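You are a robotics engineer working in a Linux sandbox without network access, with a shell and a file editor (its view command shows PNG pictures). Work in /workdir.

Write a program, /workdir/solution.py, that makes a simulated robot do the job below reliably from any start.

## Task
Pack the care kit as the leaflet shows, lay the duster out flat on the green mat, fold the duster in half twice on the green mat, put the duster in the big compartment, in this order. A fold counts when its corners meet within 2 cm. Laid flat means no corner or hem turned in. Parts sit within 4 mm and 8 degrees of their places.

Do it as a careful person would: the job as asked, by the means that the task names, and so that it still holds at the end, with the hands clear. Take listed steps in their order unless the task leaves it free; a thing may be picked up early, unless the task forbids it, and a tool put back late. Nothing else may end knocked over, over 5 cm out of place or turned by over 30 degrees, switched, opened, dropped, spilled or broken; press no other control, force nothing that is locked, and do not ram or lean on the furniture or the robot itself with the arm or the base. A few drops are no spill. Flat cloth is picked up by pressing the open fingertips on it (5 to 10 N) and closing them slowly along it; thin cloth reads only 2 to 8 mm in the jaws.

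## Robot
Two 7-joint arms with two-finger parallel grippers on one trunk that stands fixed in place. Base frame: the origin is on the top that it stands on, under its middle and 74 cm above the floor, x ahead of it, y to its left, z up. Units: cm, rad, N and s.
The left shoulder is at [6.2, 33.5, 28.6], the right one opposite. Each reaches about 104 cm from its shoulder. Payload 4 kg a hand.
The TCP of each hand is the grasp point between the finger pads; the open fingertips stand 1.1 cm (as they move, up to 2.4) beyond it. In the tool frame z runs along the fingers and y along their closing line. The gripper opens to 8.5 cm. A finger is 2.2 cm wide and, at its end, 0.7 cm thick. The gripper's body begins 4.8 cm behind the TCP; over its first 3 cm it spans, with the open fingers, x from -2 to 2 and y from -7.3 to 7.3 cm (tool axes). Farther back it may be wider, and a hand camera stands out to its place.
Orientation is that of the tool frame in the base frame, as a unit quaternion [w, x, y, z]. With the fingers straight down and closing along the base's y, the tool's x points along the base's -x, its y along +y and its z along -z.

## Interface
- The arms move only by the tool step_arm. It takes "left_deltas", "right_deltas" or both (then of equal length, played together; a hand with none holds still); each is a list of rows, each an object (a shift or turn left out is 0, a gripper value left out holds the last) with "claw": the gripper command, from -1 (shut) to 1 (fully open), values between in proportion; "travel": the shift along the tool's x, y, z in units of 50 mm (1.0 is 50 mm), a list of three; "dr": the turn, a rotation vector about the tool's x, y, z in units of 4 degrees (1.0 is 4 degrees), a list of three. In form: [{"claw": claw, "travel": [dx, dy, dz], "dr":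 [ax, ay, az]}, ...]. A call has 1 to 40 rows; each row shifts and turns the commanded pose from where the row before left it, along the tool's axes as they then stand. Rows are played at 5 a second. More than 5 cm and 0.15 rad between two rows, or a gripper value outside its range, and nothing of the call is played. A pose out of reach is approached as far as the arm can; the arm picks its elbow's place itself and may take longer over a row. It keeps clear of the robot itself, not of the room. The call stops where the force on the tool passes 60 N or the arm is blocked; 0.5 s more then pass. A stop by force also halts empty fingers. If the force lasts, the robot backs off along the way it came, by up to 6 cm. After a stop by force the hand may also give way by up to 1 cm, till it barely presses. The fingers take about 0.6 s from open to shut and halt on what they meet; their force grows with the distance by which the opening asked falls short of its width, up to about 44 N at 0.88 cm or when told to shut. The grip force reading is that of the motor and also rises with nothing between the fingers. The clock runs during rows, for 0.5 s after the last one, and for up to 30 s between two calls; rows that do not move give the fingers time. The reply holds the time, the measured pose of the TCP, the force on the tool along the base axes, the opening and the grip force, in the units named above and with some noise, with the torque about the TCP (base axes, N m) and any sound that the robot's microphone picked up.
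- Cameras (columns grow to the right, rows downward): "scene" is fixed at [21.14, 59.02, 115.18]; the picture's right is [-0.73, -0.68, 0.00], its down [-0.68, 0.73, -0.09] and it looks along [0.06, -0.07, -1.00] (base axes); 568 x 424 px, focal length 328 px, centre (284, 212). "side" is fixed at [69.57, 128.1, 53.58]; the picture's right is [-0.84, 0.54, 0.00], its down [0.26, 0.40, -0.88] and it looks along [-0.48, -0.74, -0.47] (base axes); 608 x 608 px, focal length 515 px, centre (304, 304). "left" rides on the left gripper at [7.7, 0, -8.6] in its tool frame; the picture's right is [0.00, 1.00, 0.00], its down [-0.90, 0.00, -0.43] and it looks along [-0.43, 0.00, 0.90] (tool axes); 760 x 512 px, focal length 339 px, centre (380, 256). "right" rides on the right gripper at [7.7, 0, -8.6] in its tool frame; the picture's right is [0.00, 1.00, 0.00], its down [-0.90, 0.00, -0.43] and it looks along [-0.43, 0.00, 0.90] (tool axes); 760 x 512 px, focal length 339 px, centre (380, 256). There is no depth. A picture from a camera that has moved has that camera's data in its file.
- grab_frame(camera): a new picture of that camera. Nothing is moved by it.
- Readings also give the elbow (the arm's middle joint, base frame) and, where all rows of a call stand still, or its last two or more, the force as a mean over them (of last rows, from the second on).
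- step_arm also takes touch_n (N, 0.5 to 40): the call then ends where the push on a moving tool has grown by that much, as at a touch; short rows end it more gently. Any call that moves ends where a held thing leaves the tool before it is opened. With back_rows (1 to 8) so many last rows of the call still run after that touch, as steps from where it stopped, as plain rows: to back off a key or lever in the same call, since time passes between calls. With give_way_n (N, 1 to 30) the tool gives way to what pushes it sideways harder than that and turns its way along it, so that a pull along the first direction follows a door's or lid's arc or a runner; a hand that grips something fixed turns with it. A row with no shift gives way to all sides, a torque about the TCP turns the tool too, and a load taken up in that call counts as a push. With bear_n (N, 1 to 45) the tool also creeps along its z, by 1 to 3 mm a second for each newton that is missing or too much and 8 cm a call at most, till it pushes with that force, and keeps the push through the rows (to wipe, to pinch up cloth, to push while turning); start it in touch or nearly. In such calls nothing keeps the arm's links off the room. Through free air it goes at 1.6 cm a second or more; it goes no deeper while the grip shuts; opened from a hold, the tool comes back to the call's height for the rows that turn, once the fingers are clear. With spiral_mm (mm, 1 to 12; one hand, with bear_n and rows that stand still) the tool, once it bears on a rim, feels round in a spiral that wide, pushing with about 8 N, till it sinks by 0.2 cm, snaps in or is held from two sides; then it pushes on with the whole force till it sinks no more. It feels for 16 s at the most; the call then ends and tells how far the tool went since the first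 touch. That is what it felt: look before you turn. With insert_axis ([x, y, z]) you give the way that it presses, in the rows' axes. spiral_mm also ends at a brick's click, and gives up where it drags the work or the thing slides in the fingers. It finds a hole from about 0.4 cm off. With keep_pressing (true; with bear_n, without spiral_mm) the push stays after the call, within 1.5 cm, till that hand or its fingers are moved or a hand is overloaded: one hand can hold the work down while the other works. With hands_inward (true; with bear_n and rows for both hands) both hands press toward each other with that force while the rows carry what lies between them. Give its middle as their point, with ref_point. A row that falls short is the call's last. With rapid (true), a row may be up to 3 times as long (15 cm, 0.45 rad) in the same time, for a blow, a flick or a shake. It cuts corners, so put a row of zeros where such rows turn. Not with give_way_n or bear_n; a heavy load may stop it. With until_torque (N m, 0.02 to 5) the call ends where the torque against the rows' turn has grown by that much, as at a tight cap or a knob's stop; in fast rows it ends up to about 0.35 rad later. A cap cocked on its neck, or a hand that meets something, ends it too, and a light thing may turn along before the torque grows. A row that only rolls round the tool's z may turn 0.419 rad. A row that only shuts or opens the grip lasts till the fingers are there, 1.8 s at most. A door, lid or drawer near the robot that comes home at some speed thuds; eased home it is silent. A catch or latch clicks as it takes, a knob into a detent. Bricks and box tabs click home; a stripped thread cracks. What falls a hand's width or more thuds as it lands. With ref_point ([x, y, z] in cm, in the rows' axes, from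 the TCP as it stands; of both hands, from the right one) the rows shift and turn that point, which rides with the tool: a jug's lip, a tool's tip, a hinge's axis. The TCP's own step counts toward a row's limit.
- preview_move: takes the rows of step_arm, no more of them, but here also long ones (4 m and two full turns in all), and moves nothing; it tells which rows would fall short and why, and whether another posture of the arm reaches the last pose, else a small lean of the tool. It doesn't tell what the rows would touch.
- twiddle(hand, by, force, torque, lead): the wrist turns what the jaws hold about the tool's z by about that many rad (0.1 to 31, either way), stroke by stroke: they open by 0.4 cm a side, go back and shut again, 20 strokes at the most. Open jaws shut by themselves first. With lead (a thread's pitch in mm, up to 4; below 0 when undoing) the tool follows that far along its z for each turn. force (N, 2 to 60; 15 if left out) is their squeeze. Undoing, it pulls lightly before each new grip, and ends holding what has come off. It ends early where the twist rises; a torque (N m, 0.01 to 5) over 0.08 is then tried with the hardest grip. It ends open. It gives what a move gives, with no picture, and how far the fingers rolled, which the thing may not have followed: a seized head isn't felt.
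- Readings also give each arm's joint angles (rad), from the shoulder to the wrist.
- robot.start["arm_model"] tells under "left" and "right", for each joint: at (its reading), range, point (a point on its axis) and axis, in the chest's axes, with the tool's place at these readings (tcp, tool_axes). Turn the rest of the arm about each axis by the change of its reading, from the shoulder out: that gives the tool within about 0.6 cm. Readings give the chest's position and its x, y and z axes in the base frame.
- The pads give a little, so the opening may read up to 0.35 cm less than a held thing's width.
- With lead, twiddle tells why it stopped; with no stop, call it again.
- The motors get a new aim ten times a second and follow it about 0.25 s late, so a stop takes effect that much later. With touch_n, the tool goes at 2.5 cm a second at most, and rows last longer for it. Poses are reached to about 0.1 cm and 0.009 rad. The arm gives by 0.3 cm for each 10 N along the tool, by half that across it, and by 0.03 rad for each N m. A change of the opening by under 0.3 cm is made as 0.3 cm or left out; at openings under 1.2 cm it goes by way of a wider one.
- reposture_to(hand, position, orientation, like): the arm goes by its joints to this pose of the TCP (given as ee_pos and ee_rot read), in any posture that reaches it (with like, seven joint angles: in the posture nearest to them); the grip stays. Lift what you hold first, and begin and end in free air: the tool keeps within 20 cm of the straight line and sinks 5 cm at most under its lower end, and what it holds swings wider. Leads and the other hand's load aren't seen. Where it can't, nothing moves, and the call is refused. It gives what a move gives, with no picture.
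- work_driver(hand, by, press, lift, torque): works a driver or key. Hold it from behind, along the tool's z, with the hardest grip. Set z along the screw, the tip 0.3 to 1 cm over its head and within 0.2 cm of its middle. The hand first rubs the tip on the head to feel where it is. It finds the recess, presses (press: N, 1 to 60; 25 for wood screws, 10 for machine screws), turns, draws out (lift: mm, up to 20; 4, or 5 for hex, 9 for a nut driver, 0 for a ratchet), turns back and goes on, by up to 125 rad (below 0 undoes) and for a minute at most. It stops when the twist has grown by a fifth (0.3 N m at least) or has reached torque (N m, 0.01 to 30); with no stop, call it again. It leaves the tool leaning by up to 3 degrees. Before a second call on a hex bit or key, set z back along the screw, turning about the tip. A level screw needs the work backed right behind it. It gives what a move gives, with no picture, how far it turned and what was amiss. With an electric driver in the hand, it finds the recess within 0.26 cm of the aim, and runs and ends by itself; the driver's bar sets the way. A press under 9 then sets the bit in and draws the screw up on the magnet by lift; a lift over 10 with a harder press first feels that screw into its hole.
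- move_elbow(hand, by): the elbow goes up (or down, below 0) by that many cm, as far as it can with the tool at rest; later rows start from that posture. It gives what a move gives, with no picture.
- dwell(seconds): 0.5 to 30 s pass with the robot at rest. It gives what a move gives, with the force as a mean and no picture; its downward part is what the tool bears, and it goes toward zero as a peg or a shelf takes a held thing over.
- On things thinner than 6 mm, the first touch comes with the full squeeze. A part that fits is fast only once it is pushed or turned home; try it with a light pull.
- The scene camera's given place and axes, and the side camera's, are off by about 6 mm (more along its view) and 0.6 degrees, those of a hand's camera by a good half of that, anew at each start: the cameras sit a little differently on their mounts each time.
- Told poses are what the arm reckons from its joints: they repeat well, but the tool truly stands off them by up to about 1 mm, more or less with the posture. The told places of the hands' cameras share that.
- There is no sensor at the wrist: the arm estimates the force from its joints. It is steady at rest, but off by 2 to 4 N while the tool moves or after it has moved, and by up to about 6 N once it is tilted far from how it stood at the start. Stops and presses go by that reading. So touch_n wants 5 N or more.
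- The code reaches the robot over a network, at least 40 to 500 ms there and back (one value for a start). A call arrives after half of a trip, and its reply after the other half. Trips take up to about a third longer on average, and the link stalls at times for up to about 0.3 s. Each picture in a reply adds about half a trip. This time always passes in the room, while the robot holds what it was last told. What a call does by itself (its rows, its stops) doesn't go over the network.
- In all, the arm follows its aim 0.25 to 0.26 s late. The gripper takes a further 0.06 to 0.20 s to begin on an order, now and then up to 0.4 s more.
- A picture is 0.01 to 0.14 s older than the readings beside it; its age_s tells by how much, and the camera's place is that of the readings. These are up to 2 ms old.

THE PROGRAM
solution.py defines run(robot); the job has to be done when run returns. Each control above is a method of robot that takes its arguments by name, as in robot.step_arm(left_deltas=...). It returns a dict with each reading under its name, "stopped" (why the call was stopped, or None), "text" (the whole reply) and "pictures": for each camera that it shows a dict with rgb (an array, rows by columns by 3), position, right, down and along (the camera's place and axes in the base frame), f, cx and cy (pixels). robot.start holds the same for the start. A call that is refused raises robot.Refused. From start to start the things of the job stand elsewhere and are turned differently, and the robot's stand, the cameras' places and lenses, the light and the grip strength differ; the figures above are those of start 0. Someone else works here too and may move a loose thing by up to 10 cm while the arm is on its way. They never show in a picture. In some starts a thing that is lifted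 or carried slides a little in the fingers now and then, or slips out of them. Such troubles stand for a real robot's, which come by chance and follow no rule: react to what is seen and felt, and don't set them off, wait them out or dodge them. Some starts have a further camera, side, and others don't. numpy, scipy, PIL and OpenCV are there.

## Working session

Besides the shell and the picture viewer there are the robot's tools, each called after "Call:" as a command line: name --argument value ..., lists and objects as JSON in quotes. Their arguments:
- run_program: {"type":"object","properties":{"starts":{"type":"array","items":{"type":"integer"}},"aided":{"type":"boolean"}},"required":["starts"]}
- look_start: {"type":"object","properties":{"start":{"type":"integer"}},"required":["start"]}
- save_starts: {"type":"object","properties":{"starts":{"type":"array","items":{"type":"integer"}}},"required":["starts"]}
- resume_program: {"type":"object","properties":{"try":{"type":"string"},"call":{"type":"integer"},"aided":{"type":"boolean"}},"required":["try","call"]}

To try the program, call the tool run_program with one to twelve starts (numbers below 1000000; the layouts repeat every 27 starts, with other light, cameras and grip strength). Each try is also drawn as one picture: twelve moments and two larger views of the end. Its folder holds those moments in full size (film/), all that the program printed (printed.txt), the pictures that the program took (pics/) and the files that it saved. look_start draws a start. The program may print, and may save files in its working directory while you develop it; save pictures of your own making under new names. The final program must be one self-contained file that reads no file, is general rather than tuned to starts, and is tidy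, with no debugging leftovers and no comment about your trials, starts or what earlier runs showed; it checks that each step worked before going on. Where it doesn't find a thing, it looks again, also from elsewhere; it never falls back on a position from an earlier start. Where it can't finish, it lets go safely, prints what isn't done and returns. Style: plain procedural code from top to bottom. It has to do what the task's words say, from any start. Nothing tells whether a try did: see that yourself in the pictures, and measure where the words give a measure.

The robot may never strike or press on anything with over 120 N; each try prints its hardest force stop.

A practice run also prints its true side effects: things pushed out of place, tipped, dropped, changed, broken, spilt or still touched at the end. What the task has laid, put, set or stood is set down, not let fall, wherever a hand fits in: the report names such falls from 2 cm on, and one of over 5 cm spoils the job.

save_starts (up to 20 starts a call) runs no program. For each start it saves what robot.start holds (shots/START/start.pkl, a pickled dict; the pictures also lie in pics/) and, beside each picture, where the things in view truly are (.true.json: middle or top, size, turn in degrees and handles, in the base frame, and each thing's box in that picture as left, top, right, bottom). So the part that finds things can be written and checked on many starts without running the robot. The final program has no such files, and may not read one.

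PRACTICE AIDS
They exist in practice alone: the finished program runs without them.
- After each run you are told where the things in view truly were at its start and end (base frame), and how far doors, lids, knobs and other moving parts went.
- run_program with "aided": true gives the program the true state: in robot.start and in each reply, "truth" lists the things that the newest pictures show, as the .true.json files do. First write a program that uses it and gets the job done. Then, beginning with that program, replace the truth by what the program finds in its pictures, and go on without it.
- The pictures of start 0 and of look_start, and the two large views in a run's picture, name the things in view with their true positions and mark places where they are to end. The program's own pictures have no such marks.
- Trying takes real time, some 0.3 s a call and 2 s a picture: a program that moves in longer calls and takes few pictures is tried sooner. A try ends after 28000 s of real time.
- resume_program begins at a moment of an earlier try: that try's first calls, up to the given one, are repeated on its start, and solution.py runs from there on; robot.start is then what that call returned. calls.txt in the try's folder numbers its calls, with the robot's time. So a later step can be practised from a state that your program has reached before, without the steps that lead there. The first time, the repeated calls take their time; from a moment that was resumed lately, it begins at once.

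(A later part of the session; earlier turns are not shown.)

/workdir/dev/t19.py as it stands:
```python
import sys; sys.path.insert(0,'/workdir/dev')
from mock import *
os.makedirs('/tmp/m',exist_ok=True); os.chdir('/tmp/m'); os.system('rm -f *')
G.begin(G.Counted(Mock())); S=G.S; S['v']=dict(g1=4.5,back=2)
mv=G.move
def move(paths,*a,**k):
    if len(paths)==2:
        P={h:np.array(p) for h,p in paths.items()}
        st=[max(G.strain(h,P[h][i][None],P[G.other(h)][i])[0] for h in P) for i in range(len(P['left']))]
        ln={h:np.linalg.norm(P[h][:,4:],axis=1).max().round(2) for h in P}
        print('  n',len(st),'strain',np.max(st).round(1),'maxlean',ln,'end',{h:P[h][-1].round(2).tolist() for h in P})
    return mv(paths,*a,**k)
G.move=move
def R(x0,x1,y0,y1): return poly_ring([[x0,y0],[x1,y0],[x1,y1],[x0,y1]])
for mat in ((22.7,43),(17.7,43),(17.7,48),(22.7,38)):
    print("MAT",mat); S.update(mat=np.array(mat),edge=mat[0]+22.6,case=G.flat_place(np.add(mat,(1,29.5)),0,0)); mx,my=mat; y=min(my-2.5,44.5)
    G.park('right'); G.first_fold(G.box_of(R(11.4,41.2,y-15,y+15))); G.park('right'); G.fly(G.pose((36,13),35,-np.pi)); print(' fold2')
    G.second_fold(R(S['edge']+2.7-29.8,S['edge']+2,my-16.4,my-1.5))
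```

```bash
cd /workdir && cat src/pack.py; cat dev/build.sh dev/full.py dev/final.py dev/ed.py
```

```text
# ---------------------------------------------------------------- packing
CLEAR_Z, MAT_Z, MAT_HALF = 10.5, 0.2, 17.9


def fly(goal, hand="left", **options):
    """Takes the hand to the pose over everything on the table."""
    now = S["aim"][hand]
    return glide({hand: [raised(now, max(0, CLEAR_Z + 2.5 - now[2])), goal]}, step=4.9, **options)


def view_from(xy, z, yaw):
    fly(pose(xy, z, yaw))
    return picture()


def find_case():
    """Finds the case and, from its pockets seen from three sides, the error of the left camera's mount."""
    for shift, yaw in (((10, 31), 0), ((28, 38), -np.pi / 2), ((5, 52), -np.pi / 2), ((30, 15), -np.pi)):
        views = [view_from(S["shoulder"]["left"][:2] + shift, 28, yaw)]
        case = search_case(views[0])
        if case is not None:
            middle = case[:2, 3]
            views += [view_from(middle + (-8, 15), 25, -np.pi / 2), view_from(middle + (6, 10), 21, -np.pi)]
            case, error, share = fit_case(views, case, calibrate=True)
            log("CASE", case[:2, 3], bearing(case[:, 0]) * 57.3, error[:3], error[3:] * 57.3, share, S["match"])  # DEV
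            if share > 0.5:
                S["mount"]["left"], S["case"] = error, case
                return [mounted(view, error) for view in views]
    raise Unfinished("the case was not found")


def case_in(views):
    """Corrects the case's place by the views. Tells whether it is still about where it was."""
    case, _, share = fit_case(views, S["case"])
    log("case", share, (case - S["case"])[:2, 3])  # DEV
    if share > 0.2:
        S["case"] = case
    return share > 0.2


def note_parts(views, fallen=None):
    """Notes where the unpacked parts are. The slide comes last, as the dark ends of the others look like its bore."""
    for name in sorted(PARTS, key=lambda name: name == "steel slide"):
        place = None if name in S["packed"] else search_part(name, views, name == fallen)
        if place is not None:
            S["parts"][name] = place
            log("found", name, S["share"], off_truth(name, place))  # DEV


def look_for(name, spots):
    """Looks at these spots, then all around the case, each time from three sides, until the part is seen."""
    S["parts"].pop(name, None)
    for spot in spots + [S["case"][:2, 3] + shift for shift in ((-5, 18), (0, 0), (14, 16), (-18, 12), (2, -22))]:
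        views = [view_from(spot - 7 * heading(yaw), 23, yaw) for yaw in (-0.8, -2.3, -3.7)]
        note_parts(views, name)
        if name in S["parts"]:
            return
    raise Unfinished(f"the {name} was not found")


def obstacles(but):
    """Points on the case's walls and on the other parts."""
    walls = np.vstack([border((0, 0), CASE_SIZE - 0.4, RIM_Z, 160), np.linspace((DIVIDER_X, -10, RIM_Z), (DIVIDER_X, 10, RIM_Z), 30)])
    points = [carried(S["case"], walls)]
    for name, place in S["parts"].items():
        if name != but:
            points += [carried(place, border(middle, size, z)) for _, middle, size, *heights in PARTS[name]["solids"] for z in heights]
    return np.vstack(points)


def ground_at(point):
    """The height of what lies under the point: the tray, the big compartment's floor or the table."""
    x, y, _ = carried(np.linalg.inv(S["case"]), point)
    return 0 if np.any(np.abs([x, y]) > CASE_SIZE / 2) else TRAY_Z if x < DIVIDER_X else FLOOR_Z


def room_for(p, gap, points):
    """The least distance between the points and the gripper that comes down to this pose."""
    x, y, z = np.abs(carried(np.linalg.inv(tool_place(p)), points) - [0, 0, 50]).T
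    height = z - 50 + fingertips(gap)
    across = x - np.interp(height, [3, 4, 9, 10], [1.1, 2, 2, 4.3])
    along = y - np.interp(height, [0, 3, 5.5, 8], [gap / 2 + 0.8, gap / 2 + 1.5, gap / 2 + 3.6, gap / 8 + 6.2])
    return np.max([across, along, -height], axis=0).min()


def tips_at(point, yaw, lean, gap):
    """The pose with the middle of the fingertips at the point, leaned so that both tips are equally high."""
    p = pose(point, point[2], yaw, lean * heading(yaw))
    p[:3] -= fingertips(gap) * axes(p)[:, 2]
    return p


def yaw_on(place, hold):
    """The hand's yaw for the hold on a part at this place."""
    return bearing(place[:2, :2] @ heading(hold[1] + np.pi / 2)) - np.pi / 2


def plan_grasp(name, place, goal, holds, ways):
    """The best of the holds on the part, the pose for taking it and the hand's yaw at the goal."""
    points, best = obstacles(name), (np.inf,)
    for rank, hold in enumerate(holds):
        own, width = yaw_on(place, hold), hold[2]
        tips = carried(place, hold[0])
        tips[2] = max(tips[2] - 0.6 * (not upright(place)), ground_at(tips) + 0.3)
        for lean, yaw in itertools.product((0, 0.08, -0.08, 0.16, -0.16, 0.3, -0.3), own + np.arange(-3, 2) * np.pi if ways else np.arange(-5.5, 1.2, 0.1)):
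            if 8 * abs(lean) > best[0]:
                break
            turns = yaw_on(goal, hold) - own + np.arange(-4, 5) * 2 * np.pi / ways if ways else np.array([-np.pi / 2 - yaw])
            grasp = tips_at(tips, yaw, lean, width)
            ends = [tips_at(carried(goal, hold[0]), yaw + turn, lean, width) for turn in turns]
            hard = strain("left", np.array(ends + [grasp, raised(grasp, 9)]), S["aim"]["right"])
            k = np.argmin(hard[:-2] + 0.1 * np.abs(turns))
            toward_leaflet = max(0, S["case"][0, 3] - tips[0] - 14) / 10 * (1 + np.cos(yaw - 0.6))
            cost = (hard[k] + hard[-2] + 0.3 * hard[-1] + 8 * abs(lean) + 0.1 * abs(turns[k]) + toward_leaflet + 0.5 * rank
                    + 5 * max(0, 1.0 - room_for(grasp, width + 1.2, points)))
            if cost < best[0]:
                best = cost, hold, grasp, ends[k][3]
    log("grasp", name, best, room_for(best[2], best[1][2] + 1.2, points))  # DEV
    return best[1:]


def seize(name, hold):
    """Shuts the fingers on the part. Returns its place in the tool's frame, or None if they hold nothing of its width."""
    grip(["left"], hold[2] - 0.8)
    log("gripped", name, opening("left"), S["reply"]["left_gripper_force"], force("left"))  # DEV
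    inside = np.linalg.inv(tool_place(measured("left"))) @ S["parts"][name]
    inside[1, 3] -= carried(inside, hold[0])[1]
    return inside if abs(opening("left") - hold[2] + 0.05) < 0.4 else None


def take(name, goal, holds, ways):
    """Grips the part after a close look. Returns the hold, its place in the tool's frame and the yaw for the goal, or None."""
    hold, grasp, _ = plan_grasp(name, S["parts"][name], goal, holds, ways)
    fly(raised(grasp, CLEAR_Z + 2.3 - grasp[2]), gap=8.5)
    view = picture()
    place = fit_part(name, S["parts"][name], [view], [0.5, 0.5, 0, 0, 0, 0.1 * bool(ways)])[0]
    log("close look", name, likeness(name, place, [view]), off_truth(name, place))  # DEV
    if likeness(name, place, [view]) < 0.3:
        return None
    S["parts"][name] = place
    hold, grasp, yaw = plan_grasp(name, place, goal, holds, ways)
    if not (move({"left": [raised(grasp, CLEAR_Z + 2.3 - grasp[2])]}, gap=hold[2] + 1.2) and move({"left": [grasp]}, touch_n=9)):
        return None
    inside = seize(name, hold)
    return None if inside is None else (hold, inside, yaw)


def pose_for(place, inside, yaw):
    """The hand's pose, at about this yaw, that has the held part at the place."""
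    tool = place @ np.linalg.inv(inside)
    return pose_of(tool[:3, 3], tool[:3, :3], yaw)


def carry(name, inside, goal):
    """Carries the held part, no higher than needed, to over the goal pose. Tells whether it got there."""
    now, points = S["aim"]["left"], obstacles(name)
    near = distance.cdist(points[:, :2], np.linspace(now[:2], goal[:2], 30)).min(1)
    height = max(RIM_Z, np.max(points[:, 2] - np.interp(near, [5, 9, 10, 11], [0, 4, 4, 10]))) + 1.0
    return glide({"left": [raised(p, max(0, height - lowest(name, tool_place(p) @ inside))) for p in (now, goal)]}, step=3)


def holding(hold):
    return "left the tool" not in (S["reply"]["stopped"] or "") and abs(opening("left") - hold[2]) < 0.5


def set_on_mat(name, inside, goal):
    """Lowers the held part at the goal pose until it touches the mat."""
    goal = raised(goal, MAT_Z - lowest(name, tool_place(goal) @ inside))
    if carry(name, inside, goal):
        move({"left": [raised(goal, 1.2)]}, touch_n=9)
        move({"left": [raised(goal, -0.3)]}, step=0.3, touch_n=6)


def release():
    """Opens the fingers a little, draws them off along themselves and lifts the hand."""
    grip(["left"], min(8.5, opening("left") + 0.9))
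    back = S["aim"]["left"].copy()
    back[:3] -= 4 * axes(back)[:, 2]
    move({"left": [back, raised(back, max(0, CLEAR_Z + 2.5 - back[2]))]})
    grip(["left"], 8.5)


def in_hand(name, inside, view):
    """The held part's place in the tool's frame as the view shows it, also when it has slid; None if it is not seen there."""
    tool, turn = tool_place(measured("left")), 0.03 * bool(PARTS[name]["ways"])
    S["inside"] = inside  # DEV
    held, match = fit_part(name, tool @ inside, [view], [0.1, 0.1, 0, 0, 0, turn])
    slid, better = fit_part(name, tool @ inside, [view], [0.3, 0.3, 0.3, 0.1, 0.1, turn], 18)
    log("hover", name, match, better, off_truth(name, tool @ inside), off_truth(name, held), off_truth(name, slid))  # DEV
    return None if max(match, better) < 0.25 else np.linalg.inv(tool) @ (slid if better > match + 0.2 else held)


def way_in(name, hold, inside, yaw):
    """The hand's poses from over the pocket down into it. The winder goes in with its knob first."""
    part, pocket = PARTS[name], pocket_place(name)
    own = bearing((axes(pose((0, 0), 0, yaw)) @ inside[:3, :3])[:, 0])
    seat = flat_place(pocket[:2, 3], FLOOR_Z, own + (wrap(bearing(pocket[:, 0]) - own, 2 * np.pi / part["ways"]) if part["ways"] else 0))
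    way = [pose_for(seat @ place_of([shift, 0, z, 0, tilt, 0]), inside, yaw) for shift, z, tilt in part.get("entry", [(0, 1.7, 0)]) + [(0, -0.05, 0)]]
    return [raised(p, max(0, hold[3] - carried(tool_place(p), [(x, 0, fingertips(hold[2])) for x in (-1.1, 1.1)])[:, 2].min())) for p in way]


def insert(name, hold, inside, yaw):
    """Takes the held part to its pocket and lowers it in. Tells whether it sank; if it will not, it is set on the mat."""
    for _ in range(3):
        hover = raised(way_in(name, hold, inside, yaw)[-1], 2.3)
        if np.linalg.norm((hover - S["aim"]["left"])[:2]) > 1:
            carry(name, inside, hover)
        if holding(hold):
            move({"left": [hover]}, touch_n=9)
        if not holding(hold):
            return False
        view = picture()
        seen = in_hand(name, inside, view)
        if seen is None:
            break
        inside = seen
        if not case_in([view]):
            find_case()
            continue
        way = way_in(name, hold, inside, yaw)
        free = max(1, len(way) - 2)
        move({"left": way[:free]}, step=0.5)
        move({"left": way[free:]}, step=0.3, touch_n=7)
        log("down", name, measured("left")[:3] - way[-1][:3], force("left"))  # DEV
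        if way[-1][2] + 0.4 < measured("left")[2] < way[0][2] and holding(hold):
            S["reply"] = S["robot"].step_arm(left_deltas=[{}] * 3, bear_n=8, spiral_mm=4, insert_axis=(-axes(S["aim"]["left"])[2]).tolist())
            S["aim"]["left"] = measured("left")
            log("spiral", name, measured("left")[:3] - way[-1][:3], force("left"))  # DEV
        if measured("left")[2] < way[-1][2] + 0.4 or not holding(hold):
            return holding(hold)
    set_on_mat(name, inside, pose(work_spot(), 0, yaw, hover[4:]))
    return False


def work_spot():
    return S["mat"] + (8, 5)


def stand_up(name):
    """One step with a part that has fallen over: it is laid on the free mat or, once there, turned a quarter toward upright."""
    part, place = PARTS[name], S["parts"][name]
    point, angle, width, least = min(part["holds"][::-1], key=lambda hold: round(abs(place[2, :2] @ heading(hold[1] + np.pi / 2))))
    angle += np.pi * (place[:2, 2] @ heading(yaw_on(place, (point, angle))) < 0)
    hold = (point[0], point[1], 0.4 * part["height"]), angle, width, least
    tips, yaw, quarters = carried(place, hold[0]), wrap(yaw_on(place, hold)), 1 + (place[2, 2] < -0.7)

    def on_mat(quarters):
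        tipped = flat_place(work_spot(), 2, -np.pi / 2) @ place_of([0, 0, 0, 0, quarters * np.pi / 2, 0])
        return tipped @ flat_place((0, 0), 0, -angle) @ flat_place(np.negative(point), -hold[0][2], 0)

    if np.linalg.norm(tips[:2] - work_spot()) > 6 or abs(yaw + np.pi / 2) > 0.6:
        held = take(name, on_mat(quarters), [hold], 1)
        if held:
            set_on_mat(name, held[1], pose_for(on_mat(quarters), *held[1:]))
        return
    grasp = tips_at(np.r_[tips[:2], max(tips[2], MAT_Z + 1.1)], yaw, -1.05, width)
    fly(raised(grasp, CLEAR_Z), gap=width + 1.6)
    raise_elbows()
    inside = seize(name, hold) if move({"left": [grasp]}, touch_n=9) else None
    if inside is not None:
        set_on_mat(name, inside, pose_for(on_mat(quarters - 1), inside, yaw))


def sits(name):
    """Looks at the part's pocket from two sides and tells whether the part sits in it, rather than on its rim."""
    part, spot = PARTS[name], pocket_place(name)[:2, 3]
    views = [view_from(spot, CLEAR_Z + 2.5, S["aim"]["left"][3]), view_from(spot + (12, 4), CLEAR_Z + 2.5, -np.pi / 2)]
    case_in(views)
    pocket, turn = pocket_place(name), 0.03 * bool(part["ways"])
    place, share = fit_part(name, pocket, views, [0.1, 0.1, 0.2, 0.05, 0.05, turn])
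    for tilt in 0.25 * heading(np.arange(4) * np.pi / 2).T if part["ways"] else ():
        tilted, better = fit_part(name, pocket @ place_of([0, 0, 0.55, *tilt, 0]), views, [0.2, 0.2, 0.3, 0.1, 0.1, turn])
        if better > share + 0.08:
            place, share = tilted, better
    off = np.linalg.norm(middle_of(name, place) - middle_of(name, pocket))
    log("sits", name, share, likeness(name, place, views), off, np.degrees(np.arccos(min(1, place[2, 2]))), off_truth(name, pocket))  # DEV
    return likeness(name, place, views) > 0.4 and off < 0.35 and place[2, 2] > np.cos(np.radians(7))


def pack(name):
    part, spots = PARTS[name], []
    for attempt in range(9):
        if attempt or name not in S["parts"]:
            look_for(name, spots)
        place = S["parts"][name]
        if np.linalg.norm((place - pocket_place(name))[:3, 3]) < 0.6 and sits(name):
            return
        raise_elbows()
        held = take(name, pocket_place(name), part["holds"], part["ways"]) if upright(place) else stand_up(name)
        sank = held and insert(name, *held)
        spots = [S["aim"]["left"][:2]]
        release()
        if sank and sits(name):
            return
    raise Unfinished(f"the {name} is not in its pocket")


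def pack_kit():
    """Packs what is not in its pocket, in the leaflet's order, until a look over the tray shows every part in place."""
    for _ in range(3):
        for name in PARTS:
            if name not in S["packed"]:
                pack(name)
                S["parts"][name] = pocket_place(name)
                S["packed"].append(name)
        tray = carried(S["case"], (-9.5, 0, 0))[:2]
        views = [view_from(tray + shift, 24, yaw) for shift, yaw in (((0, 9), -np.pi / 2), ((12, 0), -np.pi))]
        case_in(views)
        log("tray", [(likeness(name, pocket_place(name), views), [likeness(name, pocket_place(name), [v]) for v in views]) for name in PARTS])  # DEV
        S["packed"] = [name for name in PARTS if max(likeness(name, pocket_place(name), [view]) for view in views) > 0.15]
        if len(S["packed"]) == len(PARTS):
            return
    raise Unfinished("not every part stays in its pocket")
#!/bin/bash
# usage: build.sh experiment.py
cd /workdir; (for f in head motion see kit pack cloth main; do cat src/$f.py; echo; done; cat dev/common.py "$@") > solution.py; python3 -c "import solution"
LIMIT=1300
"""builds the clean solution.py"""
import re,subprocess
s="\n\n\n".join(open(f'/workdir/src/{f}.py').read().strip('\n') for f in "head motion see kit pack cloth main".split())+"\n"
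s="\n".join(l for l in s.split("\n") if not l.rstrip().endswith("# DEV"))
s=re.sub(r'\n{4,}','\n\n\n',s)
open('/workdir/solution.py','w').write(s)
print(len(s.split("\n")),"lines; longest",max(map(len,s.split("\n"))))
subprocess.run("cd /workdir; python3 -c 'import solution'; python3 -m pyflakes solution.py 2>&1 | head",shell=True)
import re
class Ed:
    def __init__(s,p): s.p='/workdir/'+p; s.s=open(s.p).read()
    def rep(s,a,b):
        assert s.s.count(a)==1,(s.s.count(a),a); s.s=s.s.replace(a,b)
    def fn(s,name,new):
        m=re.search(r'^def '+name+r'\(.*?(?=^def |^# -----|\Z)',s.s,re.S|re.M); assert m,name
        s.s=s.s[:m.start()]+(new.strip('\n')+'\n\n\n' if new.strip() else '')+s.s[m.end():]
    def save(s): open(s.p,'w').write(re.sub(r'\n{4,}','\n\n\n',s.s).rstrip('\n')+'\n')
```

```bash
cd /workdir && cat dev/common.py dev/sum.py dev/lg.sh dev/vm.py dev/off.py dev/e16.py dev/e8.py; python3 dev/sum.py 069 | head -150
```

```text
import time
T0=time.time(); TR={}
def fmt(a):
    if isinstance(a,dict): return "{"+", ".join(f"{k}: {fmt(v)}" for k,v in a.items())+"}"
    if isinstance(a,(list,tuple,np.ndarray)): return "["+" ".join(fmt(v) for v in a)+"]"
    if isinstance(a,(float,np.floating)): return f"{a:.2f}"
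    return str(a)
def log(*a):
    with open("log.txt","a") as f: f.write(f"[{S.get('calls',0)} t{S['reply'].get('clock',0):.0f} r{time.time()-T0:.0f}] "+" ".join(fmt(x) for x in a)+"\n")
def truth(name):
    return TR.get(name)
def dus(tag=""):
    d=truth("duster")
    if d: log("DUSTER",tag, d["own_corners"], d["lies_open"], "top", d["top_z"])
    return d
class Counted:
    def __init__(s,r): s.r=r; s.start=r.start; s.Refused=r.Refused; TR.update({t['name']:t for t in r.start.get('truth',[])})
    def __getattr__(s,n):
        f=getattr(s.r,n)
        def g(*a,**k):
            S["calls"]=S.get("calls",0)+1
            r=f(*a,**k)
            for t in r.get("truth",[]): TR[t["name"]]=t
            return r
        return g
def snap(cam):
    return S["robot"].grab_frame(camera=cam)["pictures"][cam]
def show(name,ring,tips=(),chosen=None):
    import pickle
    S["nshow"]=S.get("nshow",0)+1; log("ROUND",S["nshow"],name)
    corner=np.array([0,S["mat"][1]-46]); c=0.2
    a,b=[from_above(v,v["img"],corner,(48,68),0.4,c) for v in S["last views"]]
    im=np.clip(np.nan_to_num(np.where(np.isnan(a),b,a),nan=.3)*190,0,255).astype(np.uint8)[:,:,::-1].copy()
    f=lambda p:tuple(int(round(x)) for x in ((np.array(p[:2])-corner)/c)[::-1])
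    d=truth("duster")
    if ring is not None: cv2.polylines(im,[np.int32([f(p) for p in ring])],True,(255,255,255),1)
    if d:
        for i,p in enumerate(d["own_corners"]): cv2.putText(im,str(i),(f(p)[0]-4,f(p)[1]+4),0,0.4,(255,0,0),2)
    for t in tips: cv2.line(im,f(t["at"]),f(t["at"]-2*t["way"]),(0,0,0),1)
    for h,t in (chosen or {}).items(): cv2.circle(im,f(t["at"]),8,(0,0,255) if h=="right" else (255,255,0),2)
    if name in HANDS and "spot" in S: q=S["spot"]; w=heading(q[3]+np.pi/2)*1.8; cv2.line(im,f(tips_of(q)[:2]-w),f(tips_of(q)[:2]+w),(0,255,0),2)
    cv2.putText(im,f"{S['nshow']} {name} {d and d['lies_open']}",(3,235),0,0.45,(255,255,255),1)
    cv2.imwrite(f"v{S['nshow']:02d}.png",im)
    with open("states.pkl","ab") as fh: pickle.dump(dict(n=S["nshow"],name=name,ring=ring,truth=d,chosen=chosen,k=S.get("nkeep"),left_at=S.get("creased"),call=S.get("calls")),fh)
def layout(robot):
    xs=[(1.6,77.1),(-5.5,83.9),(-3.2,95.6),(2.7,84.4),(12.6,87.4),(5.5,88.9),(30.4,88.5),(3.8,83.5),(13.5,88.6),(-13.5,83.5),(39.5,96.8),(9.3,88.3),(-8.9,90.9),(27.9,90.8),(12.9,91.8),(14.9,93.3),(21.3,96.2),(-9.0,88.7),(22.6,87.5),(16.6,86.4),(26.5,93.3),(6.6,95.7),(2.7,75.5),(14.5,95.4),(10.0,87.7),(40.3,96.0),(21.8,96.0)]
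    return int(np.argmin(np.linalg.norm(np.array(xs)-truth("cleaner bottle")["centre"][:2],axis=1)))
def remarks():
    return " | ".join(t for t in S["reply"]["text"].split("\n") if t.split(":")[0] not in S["robot"].start and "joints allow" not in t)[:400]
def off_truth(name,place):
    t=truth(name)
    if t is None or place is None: return None
    return middle_of(name,place)-t["centre"], round(wrap(np.degrees(bearing(place[:,0]))-t["yaw"],90),1) if PARTS[name]["ways"] else "", "tilt %d/%s"%(np.degrees(np.arccos(min(1,place[2,2]))),t.get("tilt"))
def keep(shot,hand):
    import pickle,inspect
    S["nkeep"]=S.get("nkeep",0)+1
    d={k:v for k,v in shot.items() if k!="rgb"}
    d.update(png=cv2.imencode(".png",shot["rgb"])[1],hand=hand,tool=tool_place(measured(hand)),gap=opening(hand),truth=dict(TR),mount=dict(S["mount"]),white=dict(S["white"]),case=S.get("case"),parts=dict(S.get("parts",{})),by=[f.function for f in inspect.stack()[2:5]],inside=S.get("inside"),mat=S.get("mat"),edge=S.get("edge"))
    pickle.dump(d,open(f"k{S['nkeep']:03d}.pkl","wb"))
def trace(x):
    import pickle
    with open("trace.pkl","ab") as f: pickle.dump((S.get("calls"),x),f)
def true_corners(): return np.array(truth("duster")["own_corners"])
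def rel(tag):
    if truth("duster"): c=true_corners(); log("HOLD",tag,{h:(opening(h),np.sort(np.linalg.norm(c-tips_of(measured(h)),axis=1))[:2]) for h in HANDS})
def seen(ring,folds,taken):
    d=truth("duster")
    if d:
        c=true_corners(); log("SEEN",folds,int(taken),"open",d["lies_open"],"top",d["top_z"],"dist",distance.pdist(c[:,:2]),"z",c[:,2],"mid",c.mean(0)[:2]-S["mat"],c)
    if S["reply"]["clock"]>S.get("limit",1e9): show("end",ring); raise Unfinished("dev limit")
"""sum.py RUN: one line per round"""
import sys,glob,re
num=lambda s:[float(x) for x in re.findall(r'-?\d+\.\d+',s)]
for d in sorted(glob.glob(f'/workdir/runs/{sys.argv[1]}_*')):
    if len(sys.argv)>2 and d.split('start')[1] not in sys.argv[2:]: continue
    print('==',d.split('/')[-1],end=' '); line=''
    for l in open(d+'/log.txt'):
        b=l.split('] ',1)[1].strip()
        if b.startswith('VARIANT'): print(b[8:])
        elif b.startswith('SEEN'):
            n=num(b); print(line+' -> %.2f'%n[0]+(' z'+','.join('%.1f'%x for x in n[8:12]) if n[0]>.93 or b[5]!='0' else '')+(' d'+','.join('%.1f'%x for x in n[2:8]) if b[5]!='0' else ''),end=''); line='\n'; op=n[0]; fo=b[5]
        elif b.startswith('shape?'):
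            n=num(b)
            if (op>.93 and n[0]>20) or (fo!='0' and n[0]<20): print(' | a%.2f %.2f s'%(n[2],n[3])+','.join('%.1f'%x for x in n[4:8])+' b'+','.join('%.1f'%x for x in n[8:12]),end='')
        elif b.startswith('ROUND'): line+=b[6:]
        elif b.startswith('HOLD'):
            n=num(b); line+=' ['+' '.join('%.2f@%.1f'%(n[k],n[k+1]) for k in (0,3) if n[k]<2.5)+']'
        elif b.startswith('SHORT') and 'changed by as much' not in b: line+=' SHORT'
        elif b.startswith('stretched'): n=num(b); line+=' span%.1f>%.1f'%(n[0],n[1])
        elif b.startswith('rim'): line+=' '+b
        elif b.startswith('DUSTER trailed'): line+=' trail'
        elif b.startswith(('DONE','FAIL')): line+=b
    print(line)
#!/bin/bash
# lg.sh RUN_start fromRound toRound [width]
awk -v a="ROUND $2 " -v b="ROUND $3 " 'index($0,a){p=1} p{print} index($0,b){exit}' /workdir/runs/${1/_/_start}/log.txt | sed -E 's/ \[-?[0-9.]+( -?[0-9.]+){6}\] \[[^]]*\]\]/]/g; s/ r[0-9]+\]/]/' | cut -c1-${4:-260}
"""vm.py RUN start[:lo-hi]...: montage of round pictures"""
import sys,glob,cv2,numpy as np
T=[]
for a in sys.argv[2:]:
    s,_,r=a.partition(':'); F=sorted(glob.glob(f'/workdir/runs/{sys.argv[1]}_start{s}/v??.png'))
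    if r: lo,hi=map(int,r.split('-')); F=F[lo-1:hi]
    for f in F:
        im=cv2.imread(f); cv2.putText(im,s,(310,15),0,0.5,(0,0,255),2); T.append(im)
n=6; T+=[np.zeros_like(T[0])]*(-len(T)%n)
cv2.imwrite('/tmp/a.png',np.vstack([np.hstack(T[i:i+n]) for i in range(0,len(T),n)]))
"""offline helpers: exec the src files into one namespace"""
import sys,glob,json,pickle
sys.path.insert(0,'/workdir/dev')
import util
def source(*names):
    g={}
    exec(compile("".join(open(f'/workdir/src/{n}.py').read() for n in names),'src','exec'),g)
    g['log']=lambda *a:None
    return g

import re,numpy as np,cv2
def old_view(G,path,gap=8.5):
    s=util.load(path); R=np.column_stack([s['right'],s['down'],s['along']])
    Rt=R@np.array([[0,-.9026,-.4305],[1,0,0],[0,-.4305,.9026]]).T
    T=np.eye(4); T[:3,:3]=Rt; T[:3,3]=s['position']-Rt@[7.7,0,-8.6]
    return G['prepared'](s,'left',T,gap)
def run_mount(d):
    v=[float(x) for x in re.findall(r'-?\d+\.\d+',[l for l in open(d+'/log.txt') if 'CASE' in l][0].split('CASE')[1])]
    return np.r_[v[3:6],np.radians(v[6:9])]
def kept(G,path):
    d=pickle.load(open(path,'rb')); d['rgb']=cv2.imdecode(d['png'],1)
    G['S'].update(mount=d['mount'],white=d['white'],case=d['case'],parts=d['parts'],mat=d['mat'],edge=d['edge'])
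    return G['prepared'](d,d['hand'],d['tool'],d['gap']),d
def rgb8(v,scale=1):
    im=np.clip(np.nan_to_num(v['img'],nan=.6)*190,0,255).astype(np.uint8)
    return cv2.resize(im,None,fx=scale,fy=scale,interpolation=cv2.INTER_CUBIC)
def run(robot):
    begin(Counted(robot)); S.update(parts={},packed=[],limit=LIMIT); log("VARIANT",{})
    try:
        park("right"); note_parts(find_case()); find_mat(); duster_job(); log("DONE")
    except Unfinished as e: print(e); log("FAIL",e)
LIMIT=1000
def sabotage(name, tilt, xy, z):
    """drops the part on purpose"""
    part=PARTS[name]
    hold,inside,yaw=take(name,pocket_place(name),part["holds"][-1:],part["ways"])
    g=pose(S["case"][:2,3]+xy,z,-np.pi/2,tilt*heading(-np.pi/2))
    carry(name,inside,g); grip(["left"],8.5); S["robot"].dwell(seconds=1)
    spots=[S["aim"]["left"][:2]]; release()
    log("DROPPED",name,truth(name))
    look_for(name,spots)
def run(robot):
    begin(Counted(robot))
    S["mat"]=np.array(truth("green mat")["top"][:2]); L=layout(robot)
    raise_elbows()
    try:
        tests={0:[("steel slide",.6,(8,14),8),("string wax stick",.6,(6,0),8)],4:[("lemon oil bottle",.6,(-9,2),9),("fret eraser",.9,(6,0),7)],
               7:[("cleaner bottle",.6,(6,12),9),("steel slide",.6,(6,0),8)]}.get(L)
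        if tests:
            S.update(parts={}, packed=[]); note_parts(find_case())
            for t in tests:
                try:
                    sabotage(*t); pack(t[0]); S["parts"][t[0]]=pocket_place(t[0]); S["packed"].append(t[0])
                except Unfinished as e: print(e)
        else: pack_kit()
    except Unfinished as e:
        print("Not done:", e)
    log("END")
== 069_start136  -> 0.21
1 left [0.18@7.4] trail -> 0.37
2 right [0.18@12.4 0.48@4.8] span22.8>24.3 -> 0.69
 -> 0.70
3 hem4 slid rim 23.41 52.94 [0.18@2.1 0.15@2.1] span26.0>26.4 -> 1.00 z0.1,0.8,0.4,1.2 | a0.97 1.00 s0.2,-0.8,-0.6,-0.2 b0.6,0.5,0.8,0.2
5 fold1 [0.22@12.7 0.22@13.0] -> 0.46 z-4.0,-3.7,0.3,0.7 d1.0,26.9,25.9,25.9,24.9,1.1
6 fold2 rim 28.06 42.61 [0.37@1.2 0.37@11.1] -> 0.25 z2.2,2.2,0.3,0.7 d1.4,1.3,0.2,2.6,1.6,1.3 | a0.96 0.99 s-0.5,0.2,-0.5,-0.1 b0.5,0.4,0.5,0.5
7 put [0.78@12.0 2.15@63.7] -> 0.26 z2.6,2.7,0.7,1.1 d2.9,1.3,0.4,4.2,3.2,1.0 | a0.88 1.03 s-1.0,-0.2,-1.4,-1.8 b0.2,0.8,0.4,0.4
8 left [0.30@4.8 2.15@84.8] trail -> 0.38
9 right [0.30@3.3 0.18@4.5] span19.5>21.8 -> 0.44
10 left [0.18@5.2 0.18@3.6] span17.8>20.7 -> 0.66
 -> 0.66
11 hem12 slid rim 14.88 42.89 [0.22@2.2 0.15@3.0] span24.4>24.7 -> 1.00 z0.3,1.3,0.0,0.7 | a0.97 1.00 s-0.2,-0.5,-0.3,-0.7 b0.3,0.4,0.5,1.7
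13 hem14 slid rim 23.45 52.62 [0.22@2.4 0.11@1.4] -> 0.79
15 hem16 slid rim 22.51 51.76 [0.30@2.2 0.18@2.1] span25.7>25.6 -> 1.00 z0.7,0.1,1.6,0.3 | a0.98 0.99 s0.1,-0.5,-0.2,-0.2 b0.8,0.2,0.9,0.9
17 fold1 [0.22@10.4 0.22@13.1] -> 0.43 z-3.0,0.4,0.3,-3.9 d25.9,27.5,2.7,2.5,23.3,24.9
18 left [0.18@7.2] trail -> 0.35
19 right [0.18@4.0 0.18@4.1] span25.8>27.9 -> 0.56
20 left [0.18@4.9 0.18@4.3] span22.5>24.4 -> 0.72
 -> 0.74
21 hem22 slid rim 17.41 46.36 [0.15@2.2 0.22@1.3] span25.4>25.9 -> 0.98 z1.2,0.3,1.1,-0.2 | a0.97 0.99 s-0.3,-0.4,0.0,-0.7 b1.3,0.7,0.6,0.0
23 fold1 [0.22@12.9 0.22@11.4] -> 0.46 z0.3,-3.1,-3.7,0.9 d25.9,27.4,0.6,2.5,25.4,26.9
24 left [0.18@9.5] trail -> 0.36
25 right [0.18@10.1 0.18@3.7] span19.7>22.3 -> 0.40
26 left [0.18@4.9 0.18@5.2] span18.9>22.1 -> 0.36
27 right [0.18@4.8 0.18@4.6] span14.7>20.0 -> 0.57
28 none trail -> 0.30
29 left [0.18@5.1 0.18@3.2] span26.4>30.5 -> 0.31
30 end
== 069_start142  SHORT SHORT SHORT SHORT SHORT SHORT SHORT SHORT
== 069_start143  -> 0.18
1 left [0.17@6.4] trail -> 0.37
2 right [0.17@9.5 0.19@4.2] span22.2>24.7 -> 0.44
3 left [0.24@4.9 0.19@6.2] span15.4>16.9 -> 0.57
4 right [0.24@5.0 0.24@4.7] span18.9>19.9 -> 0.62
5 none SHORT -> 0.18
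6 left [0.29@4.7] trail -> 0.24
7 right [0.29@4.7 0.19@3.8] span12.1>17.6 -> 0.29
8 left [0.41@4.5 0.19@5.1] span14.5>19.2 -> 0.44
9 right [0.24@5.0 0.19@6.0] span16.6>20.4 -> 0.58
 -> 0.59
10 hem11 slid rim 15.15 44.06 [1.13@2.5 0.19@1.9] span25.3>25.9 -> 0.99 z0.3,1.4,0.9,0.3 | a0.98 1.00 s-0.1,-0.3,0.2,-0.8 b0.2,0.4,0.5,1.5
12 hem13 slid rim 23.43 52.65 [1.08@2.4 0.19@1.9] span25.6>26.2 -> 1.00 z1.4,0.3,0.3,0.7 | a0.99 1.00 s-0.1,-0.5,0.0,-0.3 b0.1,0.2,0.4,0.5
14 fold1 [0.24@12.5 0.24@13.2] -> 0.50 z0.3,0.3,-1.1,-1.1 d0.5,29.6,29.3,29.1,28.8,0.3
15 fold2 rim 27.93 42.30 [0.36@2.2 0.29@12.2] -> 0.25 z0.3,0.3,1.0,1.2 d0.4,0.9,0.6,1.2,0.8,0.4 | a0.95 1.00 s-0.2,0.2,-0.9,-0.6 b0.1,0.3,0.2,0.4
16 put [1.13@13.7 2.16@64.2] -> 0.27 z0.7,0.7,1.4,1.7 d0.3,0.7,1.3,0.9,1.2,1.8 | a0.93 1.08 s0.4,1.3,-0.1,-4.2 b1.0,0.2,1.9,0.2
17 left [0.19@11.5 2.16@85.5] trail -> 0.33
18 right [0.19@7.8 0.12@5.0] -> 0.34
19 right [0.19@7.8 0.31@2.9] span22.9>25.4 -> 0.64
 -> 0.66
20 hem21 slid rim 23.40 52.60 [0.19@2.5 0.19@2.2] span25.6>25.6 -> 0.99 z0.3,1.1,0.3,0.7 | a0.98 1.00 s-0.2,-0.8,-0.1,-0.1 b0.4,0.3,0.6,0.4
22 fold1 [0.24@13.2 0.29@11.3] -> 0.50 z0.6,-2.6,-0.1,0.7 d26.9,28.7,0.3,3.4,27.1,29.0
23 fold2 rim 28.36 43.05 [0.19@2.1 0.29@9.9] -> 0.26 z0.4,1.4,1.1,0.4 d14.6,1.5,0.5,15.6,14.9,1.0 | a1.00 0.99 s-0.2,0.0,0.0,0.3 b0.5,0.5,0.6,0.4
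24 put [0.43@4.3 2.21@52.8] -> 0.26 z0.9,2.1,1.2,1.0 d15.2,1.0,0.4,15.6,15.4,0.6 | a0.96 0.99 s1.5,-0.6,-1.4,0.1 b0.9,1.1,0.1,0.5
25 left [0.19@1.5 2.21@85.8] trail -> 0.26
26 right [0.19@2.1 0.41@3.5] span17.7>20.7 -> 0.42
27 left [0.24@5.3 0.36@3.5] span23.4>24.6 -> 0.39
28 end
== 069_start144  -> 0.20
1 left [0.32@5.1] trail -> 0.36
2 right [0.32@5.3 0.23@5.3] span25.9>27.8 -> 0.38
3 left [0.23@5.5 0.23@3.7] span17.5>19.0 -> 0.52
4 right [0.23@4.2 0.23@5.1] span19.0>20.3 -> 0.60
5 none SHORT -> 0.19
6 left [0.21@5.5] trail -> 0.39
7 right [0.21@4.5 0.21@5.1] span23.1>26.3 -> 0.44
8 left [0.21@5.2 0.21@4.7] span18.7>19.1 -> 0.49
9 right [0.21@5.3 0.23@4.8] span18.5>20.9 -> 0.63
10 none trail -> 0.31
11 left [0.27@6.1 0.23@2.1] span26.5>30.1 -> 0.46
12 right SHORT [0.27@5.8 0.00@5.9] -> 0.46
13 right [0.27@5.7 0.23@4.9] span22.5>25.1 -> 0.58
14 left [0.23@5.0 0.23@4.8] span18.1>20.5 -> 0.53
15 none trail -> 0.29
16 right [0.23@4.8 0.32@4.1] span24.4>28.3 -> 0.33
17 left [0.23@5.3 0.36@4.0] span15.5>16.1 -> 0.48
18 right [0.23@4.9 0.23@4.9] span15.7>19.0 -> 0.58
19 none trail -> 0.30
 -> 0.31
20 left [0.23@3.2] trail -> 0.30
21 right [0.23@5.4 0.27@5.3] span22.9>27.1 -> 0.41
22 left [0.17@3.5 0.27@5.0] span17.5>25.4 SHORT trail -> 0.36
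23 left [0.21@5.6 0.23@3.1] span28.0>31.7 -> 0.62
24 right [0.21@7.3 0.23@4.3] span24.5>26.8 -> 0.63
25 left [0.00@7.7 0.23@2.8] -> 0.61
26 left [0.23@3.9 0.23@3.2] span18.1>21.4 -> 0.50
27 none trail -> 0.33
28 right [0.23@2.5 0.21@5.1] span28.4>31.8 -> 0.37
29 left [0.21@5.5 0.21@4.9] span19.4>20.5 -> 0.66
30 right [0.21@5.0 0.23@4.6] span19.4>20.8 -> 0.61
31 none trail -> 0.32
32 left [0.21@5.5 0.23@2.8] span27.7>30.9 -> 0.41
33 right [0.21@5.0 0.23@3.3] span19.1>20.0 -> 0.62
34 end
== 069_start147  -> 0.21
1 left [0.52@5.3] trail -> 0.17
2 none -> 0.19
3 left [0.55@2.1] trail -> 0.39
4 right [0.55@7.0 0.20@5.7] span17.4>20.2 -> 0.37
5 left [0.00@6.8 0.20@4.2] -> 0.37
6 left [0.32@5.5 0.20@4.1] span11.9>15.2 -> 0.35
7 right [0.32@5.2 0.35@4.9] span15.6>17.2 -> 0.21
8 none trail -> 0.34
9 left [0.20@3.3 0.32@4.8] span19.5>20.3 -> 0.56
10 right SHORT -> 0.56
11 right SHORT -> 0.56
12 right SHORT -> 0.56
13 right SHORT -> 0.57
14 left [0.29@3.6] trail -> 0.34
15 right [0.29@4.2 0.23@4.8] span25.8>28.3 -> 0.50
16 left [0.23@5.0 0.23@5.0] span20.4>23.3 -> 0.37
17 right [0.23@4.6 0.20@3.8] span11.6>17.0 -> 0.64
18 none trail -> 0.35
19 left [0.23@5.0 0.20@4.0] span25.4>31.9 -> 0.39
20 right [0.23@4.6 0.17@4.2] span23.7>24.7 -> 0.69
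 -> 0.69
21 hem22 slid rim 15.08 44.32 [0.20@1.7 0.23@1.5] span25.7>26.1 -> 0.99 z0.6,1.0,0.9,0.5 | a0.96 1.00 s-0.6,-0.8,-0.2,-0.5 b0.3,0.6,0.2,0.2
23 fold1 [0.23@13.0 0.23@12.8] -> 0.46 z0.8,-1.5,-3.0,0.4 d28.1,26.0,0.7,2.4,27.4,25.3
24 fold2 rim 33.10 47.47 [0.35@1.0 0.32@9.6] -> 0.24 z0.9,1.1,2.8,0.3 d0.4,3.0,0.5,3.0,0.1,2.9 | a0.93 1.00 s-0.5,0.4,-1.2,-0.7 b0.6,0.3,0.3,0.1
25 put [1.07@11.1 2.23@67.0] -> 0.26 z1.4,1.6,3.2,0.8 d0.3,4.0,0.2,3.7,0.1,3.9 | a0.87 1.05 s-1.9,-0.8,0.4,-2.2 b0.5,1.3,0.1,1.0
26 left [0.17@4.6 2.23@90.4] trail -> 0.37
27 right [0.12@3.9 0.23@5.3] trail -> 0.36
28 left [0.93@5.1 0.23@4.8] span26.7>30.5 -> 0.51
29 left [0.23@5.2 0.23@5.3] span15.8>17.9 -> 0.68
 -> 0.69
30 hem31 slid rim 14.48 43.72 [0.17@2.5 0.17@3.4] span25.7>27.1 -> 0.98 z0.9,2.6,1.6,0.3
32 end
== 069_start155  -> 0.24
1 left [0.41@5.6] trail -> 0.29
2 right [0.41@4.9 0.18@6.4] span14.9>21.7 -> 0.45
 -> 0.46
3 hem4 slid rim 14.98 44.17 [0.15@2.3 0.15@2.2] span25.6>25.7 -> 0.99 z0.4,0.5,0.5,0.2 | a0.96 1.00 s-0.4,-0.7,-0.4,-0.6 b0.1,0.9,0.4,0.1
5 fold1 [0.22@13.2 0.22@13.1] -> 0.50 z0.4,0.3,-1.7,-0.9 d0.3,29.2,29.0,28.9,28.7,0.3
6 fold2 rim 27.70 42.07 [0.30@2.3 0.22@12.1] -> 0.26 z0.4,0.3,1.3,1.1 d0.5,0.8,0.8,1.3,1.2,0.4 | a0.97 1.00 s-0.4,0.2,-0.5,-0.1 b0.2,0.1,0.5,0.1
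7 put [0.89@14.2 2.26@64.0] -> 0.27 z0.9,0.7,1.8,1.5 d0.1,0.7,0.7,0.8,0.8,0.9 | a0.95 0.99 s0.4,-0.7,-0.6,-0.5 b0.4,0.8,0.1,0.5
8 done
```

```bash
cd /workdir && cat dev/folds.py; python3 dev/folds.py 060 061 062 063 064 065 066 067 068 069 2>&1 | cut -c1-230 | tail -70; cat dev/bench.py; cat dev/t24.py | head -60
```

```text
"""folds.py RUN...: first folds in detail"""
import sys,glob,re,numpy as np
np.set_printoptions(suppress=True,linewidth=220,precision=1)
num=lambda s:[float(x) for x in re.findall(r'-?\d+\.\d+',s)]
for r in sys.argv[1:]:
  for d in sorted(glob.glob(f'/workdir/runs/{r}_*')):
    L=open(d+'/log.txt').read().split('\n')
    for i,l in enumerate(L):
        if re.search('ROUND \d+ fold1',l):
            s0=[x for x in L[:i] if 'SEEN' in x][-1]; c=np.array(num(s0)[-12:]).reshape(4,3)
            o=np.argsort(np.arctan2(*(c[:,:2]-c[:,:2].mean(0)).T[::-1])); c=c[o]
            k=[j for j in range(i,len(L)) if 'pinched' in L[j]][0]
            P={h:np.array(num(L[k-1].split(h+':')[1])[:2]) for h in ('left','right')}
            s1=[x for x in L[i:] if 'SEEN' in x][0]; e=np.array(num(s1)[-12:]).reshape(4,3)[o]
            f=lambda p,a,b:np.linalg.norm(p-c[a,:2])-np.linalg.norm(p-c[b,:2])
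            print(d.split('/')[-1],l.split('ROUND')[1],'call',l.split()[0],'flat',c[:,0],c[:,1],'z',c[:,2]); print('    near-far L %.1f R %.1f'%(f(P['left'],3,2),f(P['right'],0,1)),'pinch',L[k].split('pinched')[1],[x for x in L[k:] if 'HOLD' in x][0].split('lifted')[1]); print('    result L(near-far)',e[3]-e[2],'R',e[0]-e[1],'nearL',e[3],'nearR',e[0])
/workdir/dev/folds.py:9: SyntaxWarning: invalid escape sequence '\d'
  if re.search('ROUND \d+ fold1',l):
065_start108  16 fold1 call [187 flat [11.5 40.7 40.  10.9] [27.5 27.7 56.4 54.2] z [1.1 0.5 0.3 0.3]
    near-far L -0.0 R -0.3 pinch  {left: [0.24 6.70 0.23], right: [0.24 6.20 0.22]}  {left: [0.24 [13.14 13.36]], right: [0.24 [12.97 13.18]]}
    result L(near-far) [-0.6  0.2 -0.2] R [-0.7 -0.2 -1.1] nearL [17.9 42.5  0.3] nearR [46.9 42.  -1.5]
065_start109  10 fold1 call [132 flat [11.4 40.6 40.  10.4] [25.5 26.6 55.8 54.7] z [0.3 0.1 0.1 0.3]
    near-far L -0.3 R -0.3 pinch  {left: [0.24 7.60 0.26], right: [0.24 6.30 0.22]}  {left: [0.24 [10.95 11.95]], right: [0.24 [12.96 13.21]]}
    result L(near-far) [ 1.1 -1.5 -0.9] R [ 0.3 -0.6 -0.2] nearL [13.7 42.5  0.3] nearR [42.2 42.6 -0.5]
065_start115  13 fold1 call [204 flat [11.  40.6 39.7 10.9] [21.2 20.6 49.1 49.4] z [0.3 0.3 0.3 0.6]
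    near-far L -0.5 R 0.2 pinch  {left: [0.83 7.30 0.19], right: [0.64 7.80 0.23]}  {left: [0.24 [11.63 12.68]], right: [0.24 [12.25 13.29]]}
    result L(near-far) [-2.9 -4.2  0. ] R [-1.7 -1.9  0.9] nearL [17.3 33.4  0.3] nearR [46.3 34.  -0.6]
065_start121  24 fold1 call [300 flat [11.9 40.  40.7 11.3] [24.8 26.  54.3 53.9] z [0.3 1.8 1.  0.3]
    near-far L 0.6 R 0.6 pinch  {left: [0.25 7.30 0.22], right: [0.25 6.90 0.21]}  {left: [0.25 [13.01 13.34]], right: [0.25 [12.19 13.12]]}
    result L(near-far) [ 0.7  0.  -0.6] R [-0.3 -0.2 -3.6] nearL [19.2 42.3  0.9] nearR [47.1 41.7 -2.8]
065_start128  10 fold1 call [133 flat [11.4 40.7 40.6 11.1] [26.1 26.3 55.4 55.4] z [0.5 0.3 0.5 0.7]
    near-far L 0.2 R -0.4 pinch  {left: [0.23 6.10 0.22], right: [0.23 6.00 0.19]}  {left: [0.23 [13.16 13.17]], right: [0.23 [13.03 13.10]]}
    result L(near-far) [-0.1  0.2 -0.3] R [-0.4 -0.1  0. ] nearL [18.5 42.5  0.3] nearR [46.  42.2 -2.5]
069_start136  5 fold1 call [202 flat [10.8 40.2 40.2 11.1] [26.1 25.1 53.6 55.3] z [0.8 0.1 1.2 0.4]
    near-far L 0.5 R -0.2 pinch  {left: [0.22 7.20 0.20], right: [0.22 6.70 0.21]}  {left: [0.22 [12.68 13.24]], right: [0.22 [13.01 13.19]]}
    result L(near-far) [-1.  -0.5 -0.4] R [-1.  -0.2  0.3] nearL [14.8 42.   0.3] nearR [40.7 42.2 -3.7]
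069_start136  17 fold1 call [409 flat [11.1 40.5 38.7 11. ] [26.4 27.9 56.7 55.6] z [0.3 0.7 0.1 1.6]
    near-far L -1.3 R -0.5 pinch  {left: [0.22 6.00 0.24], right: [0.22 7.20 0.20]}  {left: [0.22 [10.43 11.56]], right: [0.22 [13.09 13.19]]}
    result L(near-far) [-1.8  1.8 -0.1] R [-2.5 -0.9 -0.9] nearL [15.7 39.9  0.3] nearR [40.6 41.  -3.9]
069_start136  23 fold1 call [497 flat [12.7 40.  40.9 11.9] [27.3 25.4 54.5 55.6] z [ 0.3  1.1 -0.2  1.2]
    near-far L 0.0 R -1.8 pinch  {left: [0.22 6.70 0.20], right: [0.22 6.30 0.21]}  {left: [0.22 [12.93 13.19]], right: [0.22 [11.38 12.72]]}
    result L(near-far) [-0.5 -0.3 -0.6] R [-1.6 -1.9  0.6] nearL [15.5 42.1  0.3] nearR [41.3 39.7 -3.1]
069_start143  14 fold1 call [328 flat [10.9 40.4 39.5 10.6] [26.  26.8 56.2 55.3] z [0.7 0.3 0.3 1.4]
    near-far L -0.8 R -0.0 pinch  {left: [0.24 8.10 0.15], right: [0.24 6.80 0.21]}  {left: [0.24 [12.54 13.19]], right: [0.24 [13.15 13.22]]}
    result L(near-far) [-0.5 -0.2  0. ] R [-0.3  0.1  0. ] nearL [18.  41.9  0.3] nearR [47.3 42.3 -1.1]
069_start143  22 fold1 call [454 flat [12.1 41.5 40.3 10.6] [26.  26.7 55.5 55.2] z [1.1 0.3 0.7 0.3]
    near-far L 0.1 R -0.9 pinch  {left: [0.65 7.20 0.16], right: [0.77 6.80 0.42]}  {left: [0.24 [13.16 13.24]], right: [0.29 [11.26 13.66]]}
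    result L(near-far) [ 0.3  0.1 -0.1] R [-1.9 -2.8 -2.5] nearL [18.7 42.5  0.6] nearR [45.5 40.7 -2.6]
069_start147  23 fold1 call [412 flat [12.8 41.7 41.  11.5] [28.8 30.4 59.3 58.1] z [0.9 1.  0.6 0.5]
    near-far L 0.2 R -0.5 pinch  {left: [0.23 6.80 0.21], right: [0.23 6.50 0.23]}  {left: [0.23 [13.02 13.23]], right: [0.23 [12.83 13.06]]}
    result L(near-far) [ 0.7  0.2 -0.4] R [-2.1 -1.2 -1.5] nearL [15.6 47.2  0.4] nearR [40.9 46.4 -3. ]
069_start155  5 fold1 call [202 flat [11.9 41.2 41.6 11.9] [25.7 26.5 55.1 55.1] z [0.5 0.2 0.4 0.5]
    near-far L 0.1 R 0.0 pinch  {left: [0.22 6.60 0.21], right: [0.22 6.20 0.22]}  {left: [0.22 [13.23 13.46]], right: [0.22 [13.11 13.14]]}
    result L(near-far) [ 0.3  0.1 -0.1] R [ 0.2  0.2 -0.8] nearL [18.1 42.3  0.3] nearR [47.  42.2 -1.7]
import os
def ticket():
    for k in range(999):
        try: os.mkdir(f"/tmp/bench/{k}"); return k
        except FileExistsError: pass
def bench(robot,run):
    import pickle,glob
    begin(Counted(robot))
    d=pickle.load(open(sorted(glob.glob(f"/workdir/runs/{run}/k*.pkl"))[-1],"rb")); S.update(mount=d["mount"],white=d["white"],mat=d["mat"],edge=d["edge"],case=d["case"])
    v=S["v"]=VARS[ticket()%len(VARS)]; log("VARIANT",v); dus("start"); return v
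def true_box():
    c=true_corners()[:,:2]; k=np.argsort(bearing((c-c.mean(0)).T)); return c[k],k
def err(tag,pairs):
    c=true_corners(); log("ERR",tag,[np.r_[(c[a]-c[b])[:2],c[a][2],c[b][2]] for a,b in pairs],"open",truth("duster")["lies_open"],"top",truth("duster")["top_z"])
exec(open('/workdir/dev/t19.py').read().split("for mat in")[0])
mv1=G.move
def move1(paths,*a,**k):
    if len(paths)==1:
        h=list(paths)[0]; P=np.array(paths[h]); st=G.strain(h,P,S['aim'][G.other(h)]).max()
        if st>0.5: print('  single',h,'strain',round(st,1),P[-1].round(2))
    elif len(paths['left'])>38:
        P=np.array(paths['left']); w=G.skeleton('left',P)[:,0]-S['shoulder']['left']
        print(np.c_[P[:,:3],P[:,4:],np.linalg.norm(w,axis=1),G.bearing(w.T)][-22::2].round(2))
    return mv1(paths,*a,**k)
G.move=move1
np.set_printoptions(suppress=True,linewidth=200)
for mat in ((22.7,43),(17.7,43),(17.7,48),(22.7,38)):
    print("MAT",mat); S.update(parts={},mat=np.array(mat),edge=mat[0]+22.6,case=G.flat_place(np.add(mat,(1,29.5)),0,0)); mx,my=mat; y=min(my-2.5,43.5)
    G.park('right'); G.first_fold(G.box_of(R(11.4,41.2,y-15,y+15))); G.park('right'); G.fly(G.pose((36,13),35,-np.pi)); print(' fold2')
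    n=max(S['edge']+2.7,45)-29.8
    G.second_fold(R(n,S['edge']+2,my-16.4,my-1.5)); G.park('right'); print(' put')
    print(G.put_away(G.box_of(R(n,n+15,my-16.4,my-1.5)),0))
    print(G.far_hem(poly_ring([[12,25],[40,25],[42,27],[42,53],[40,55],[12,55]]),1))
```

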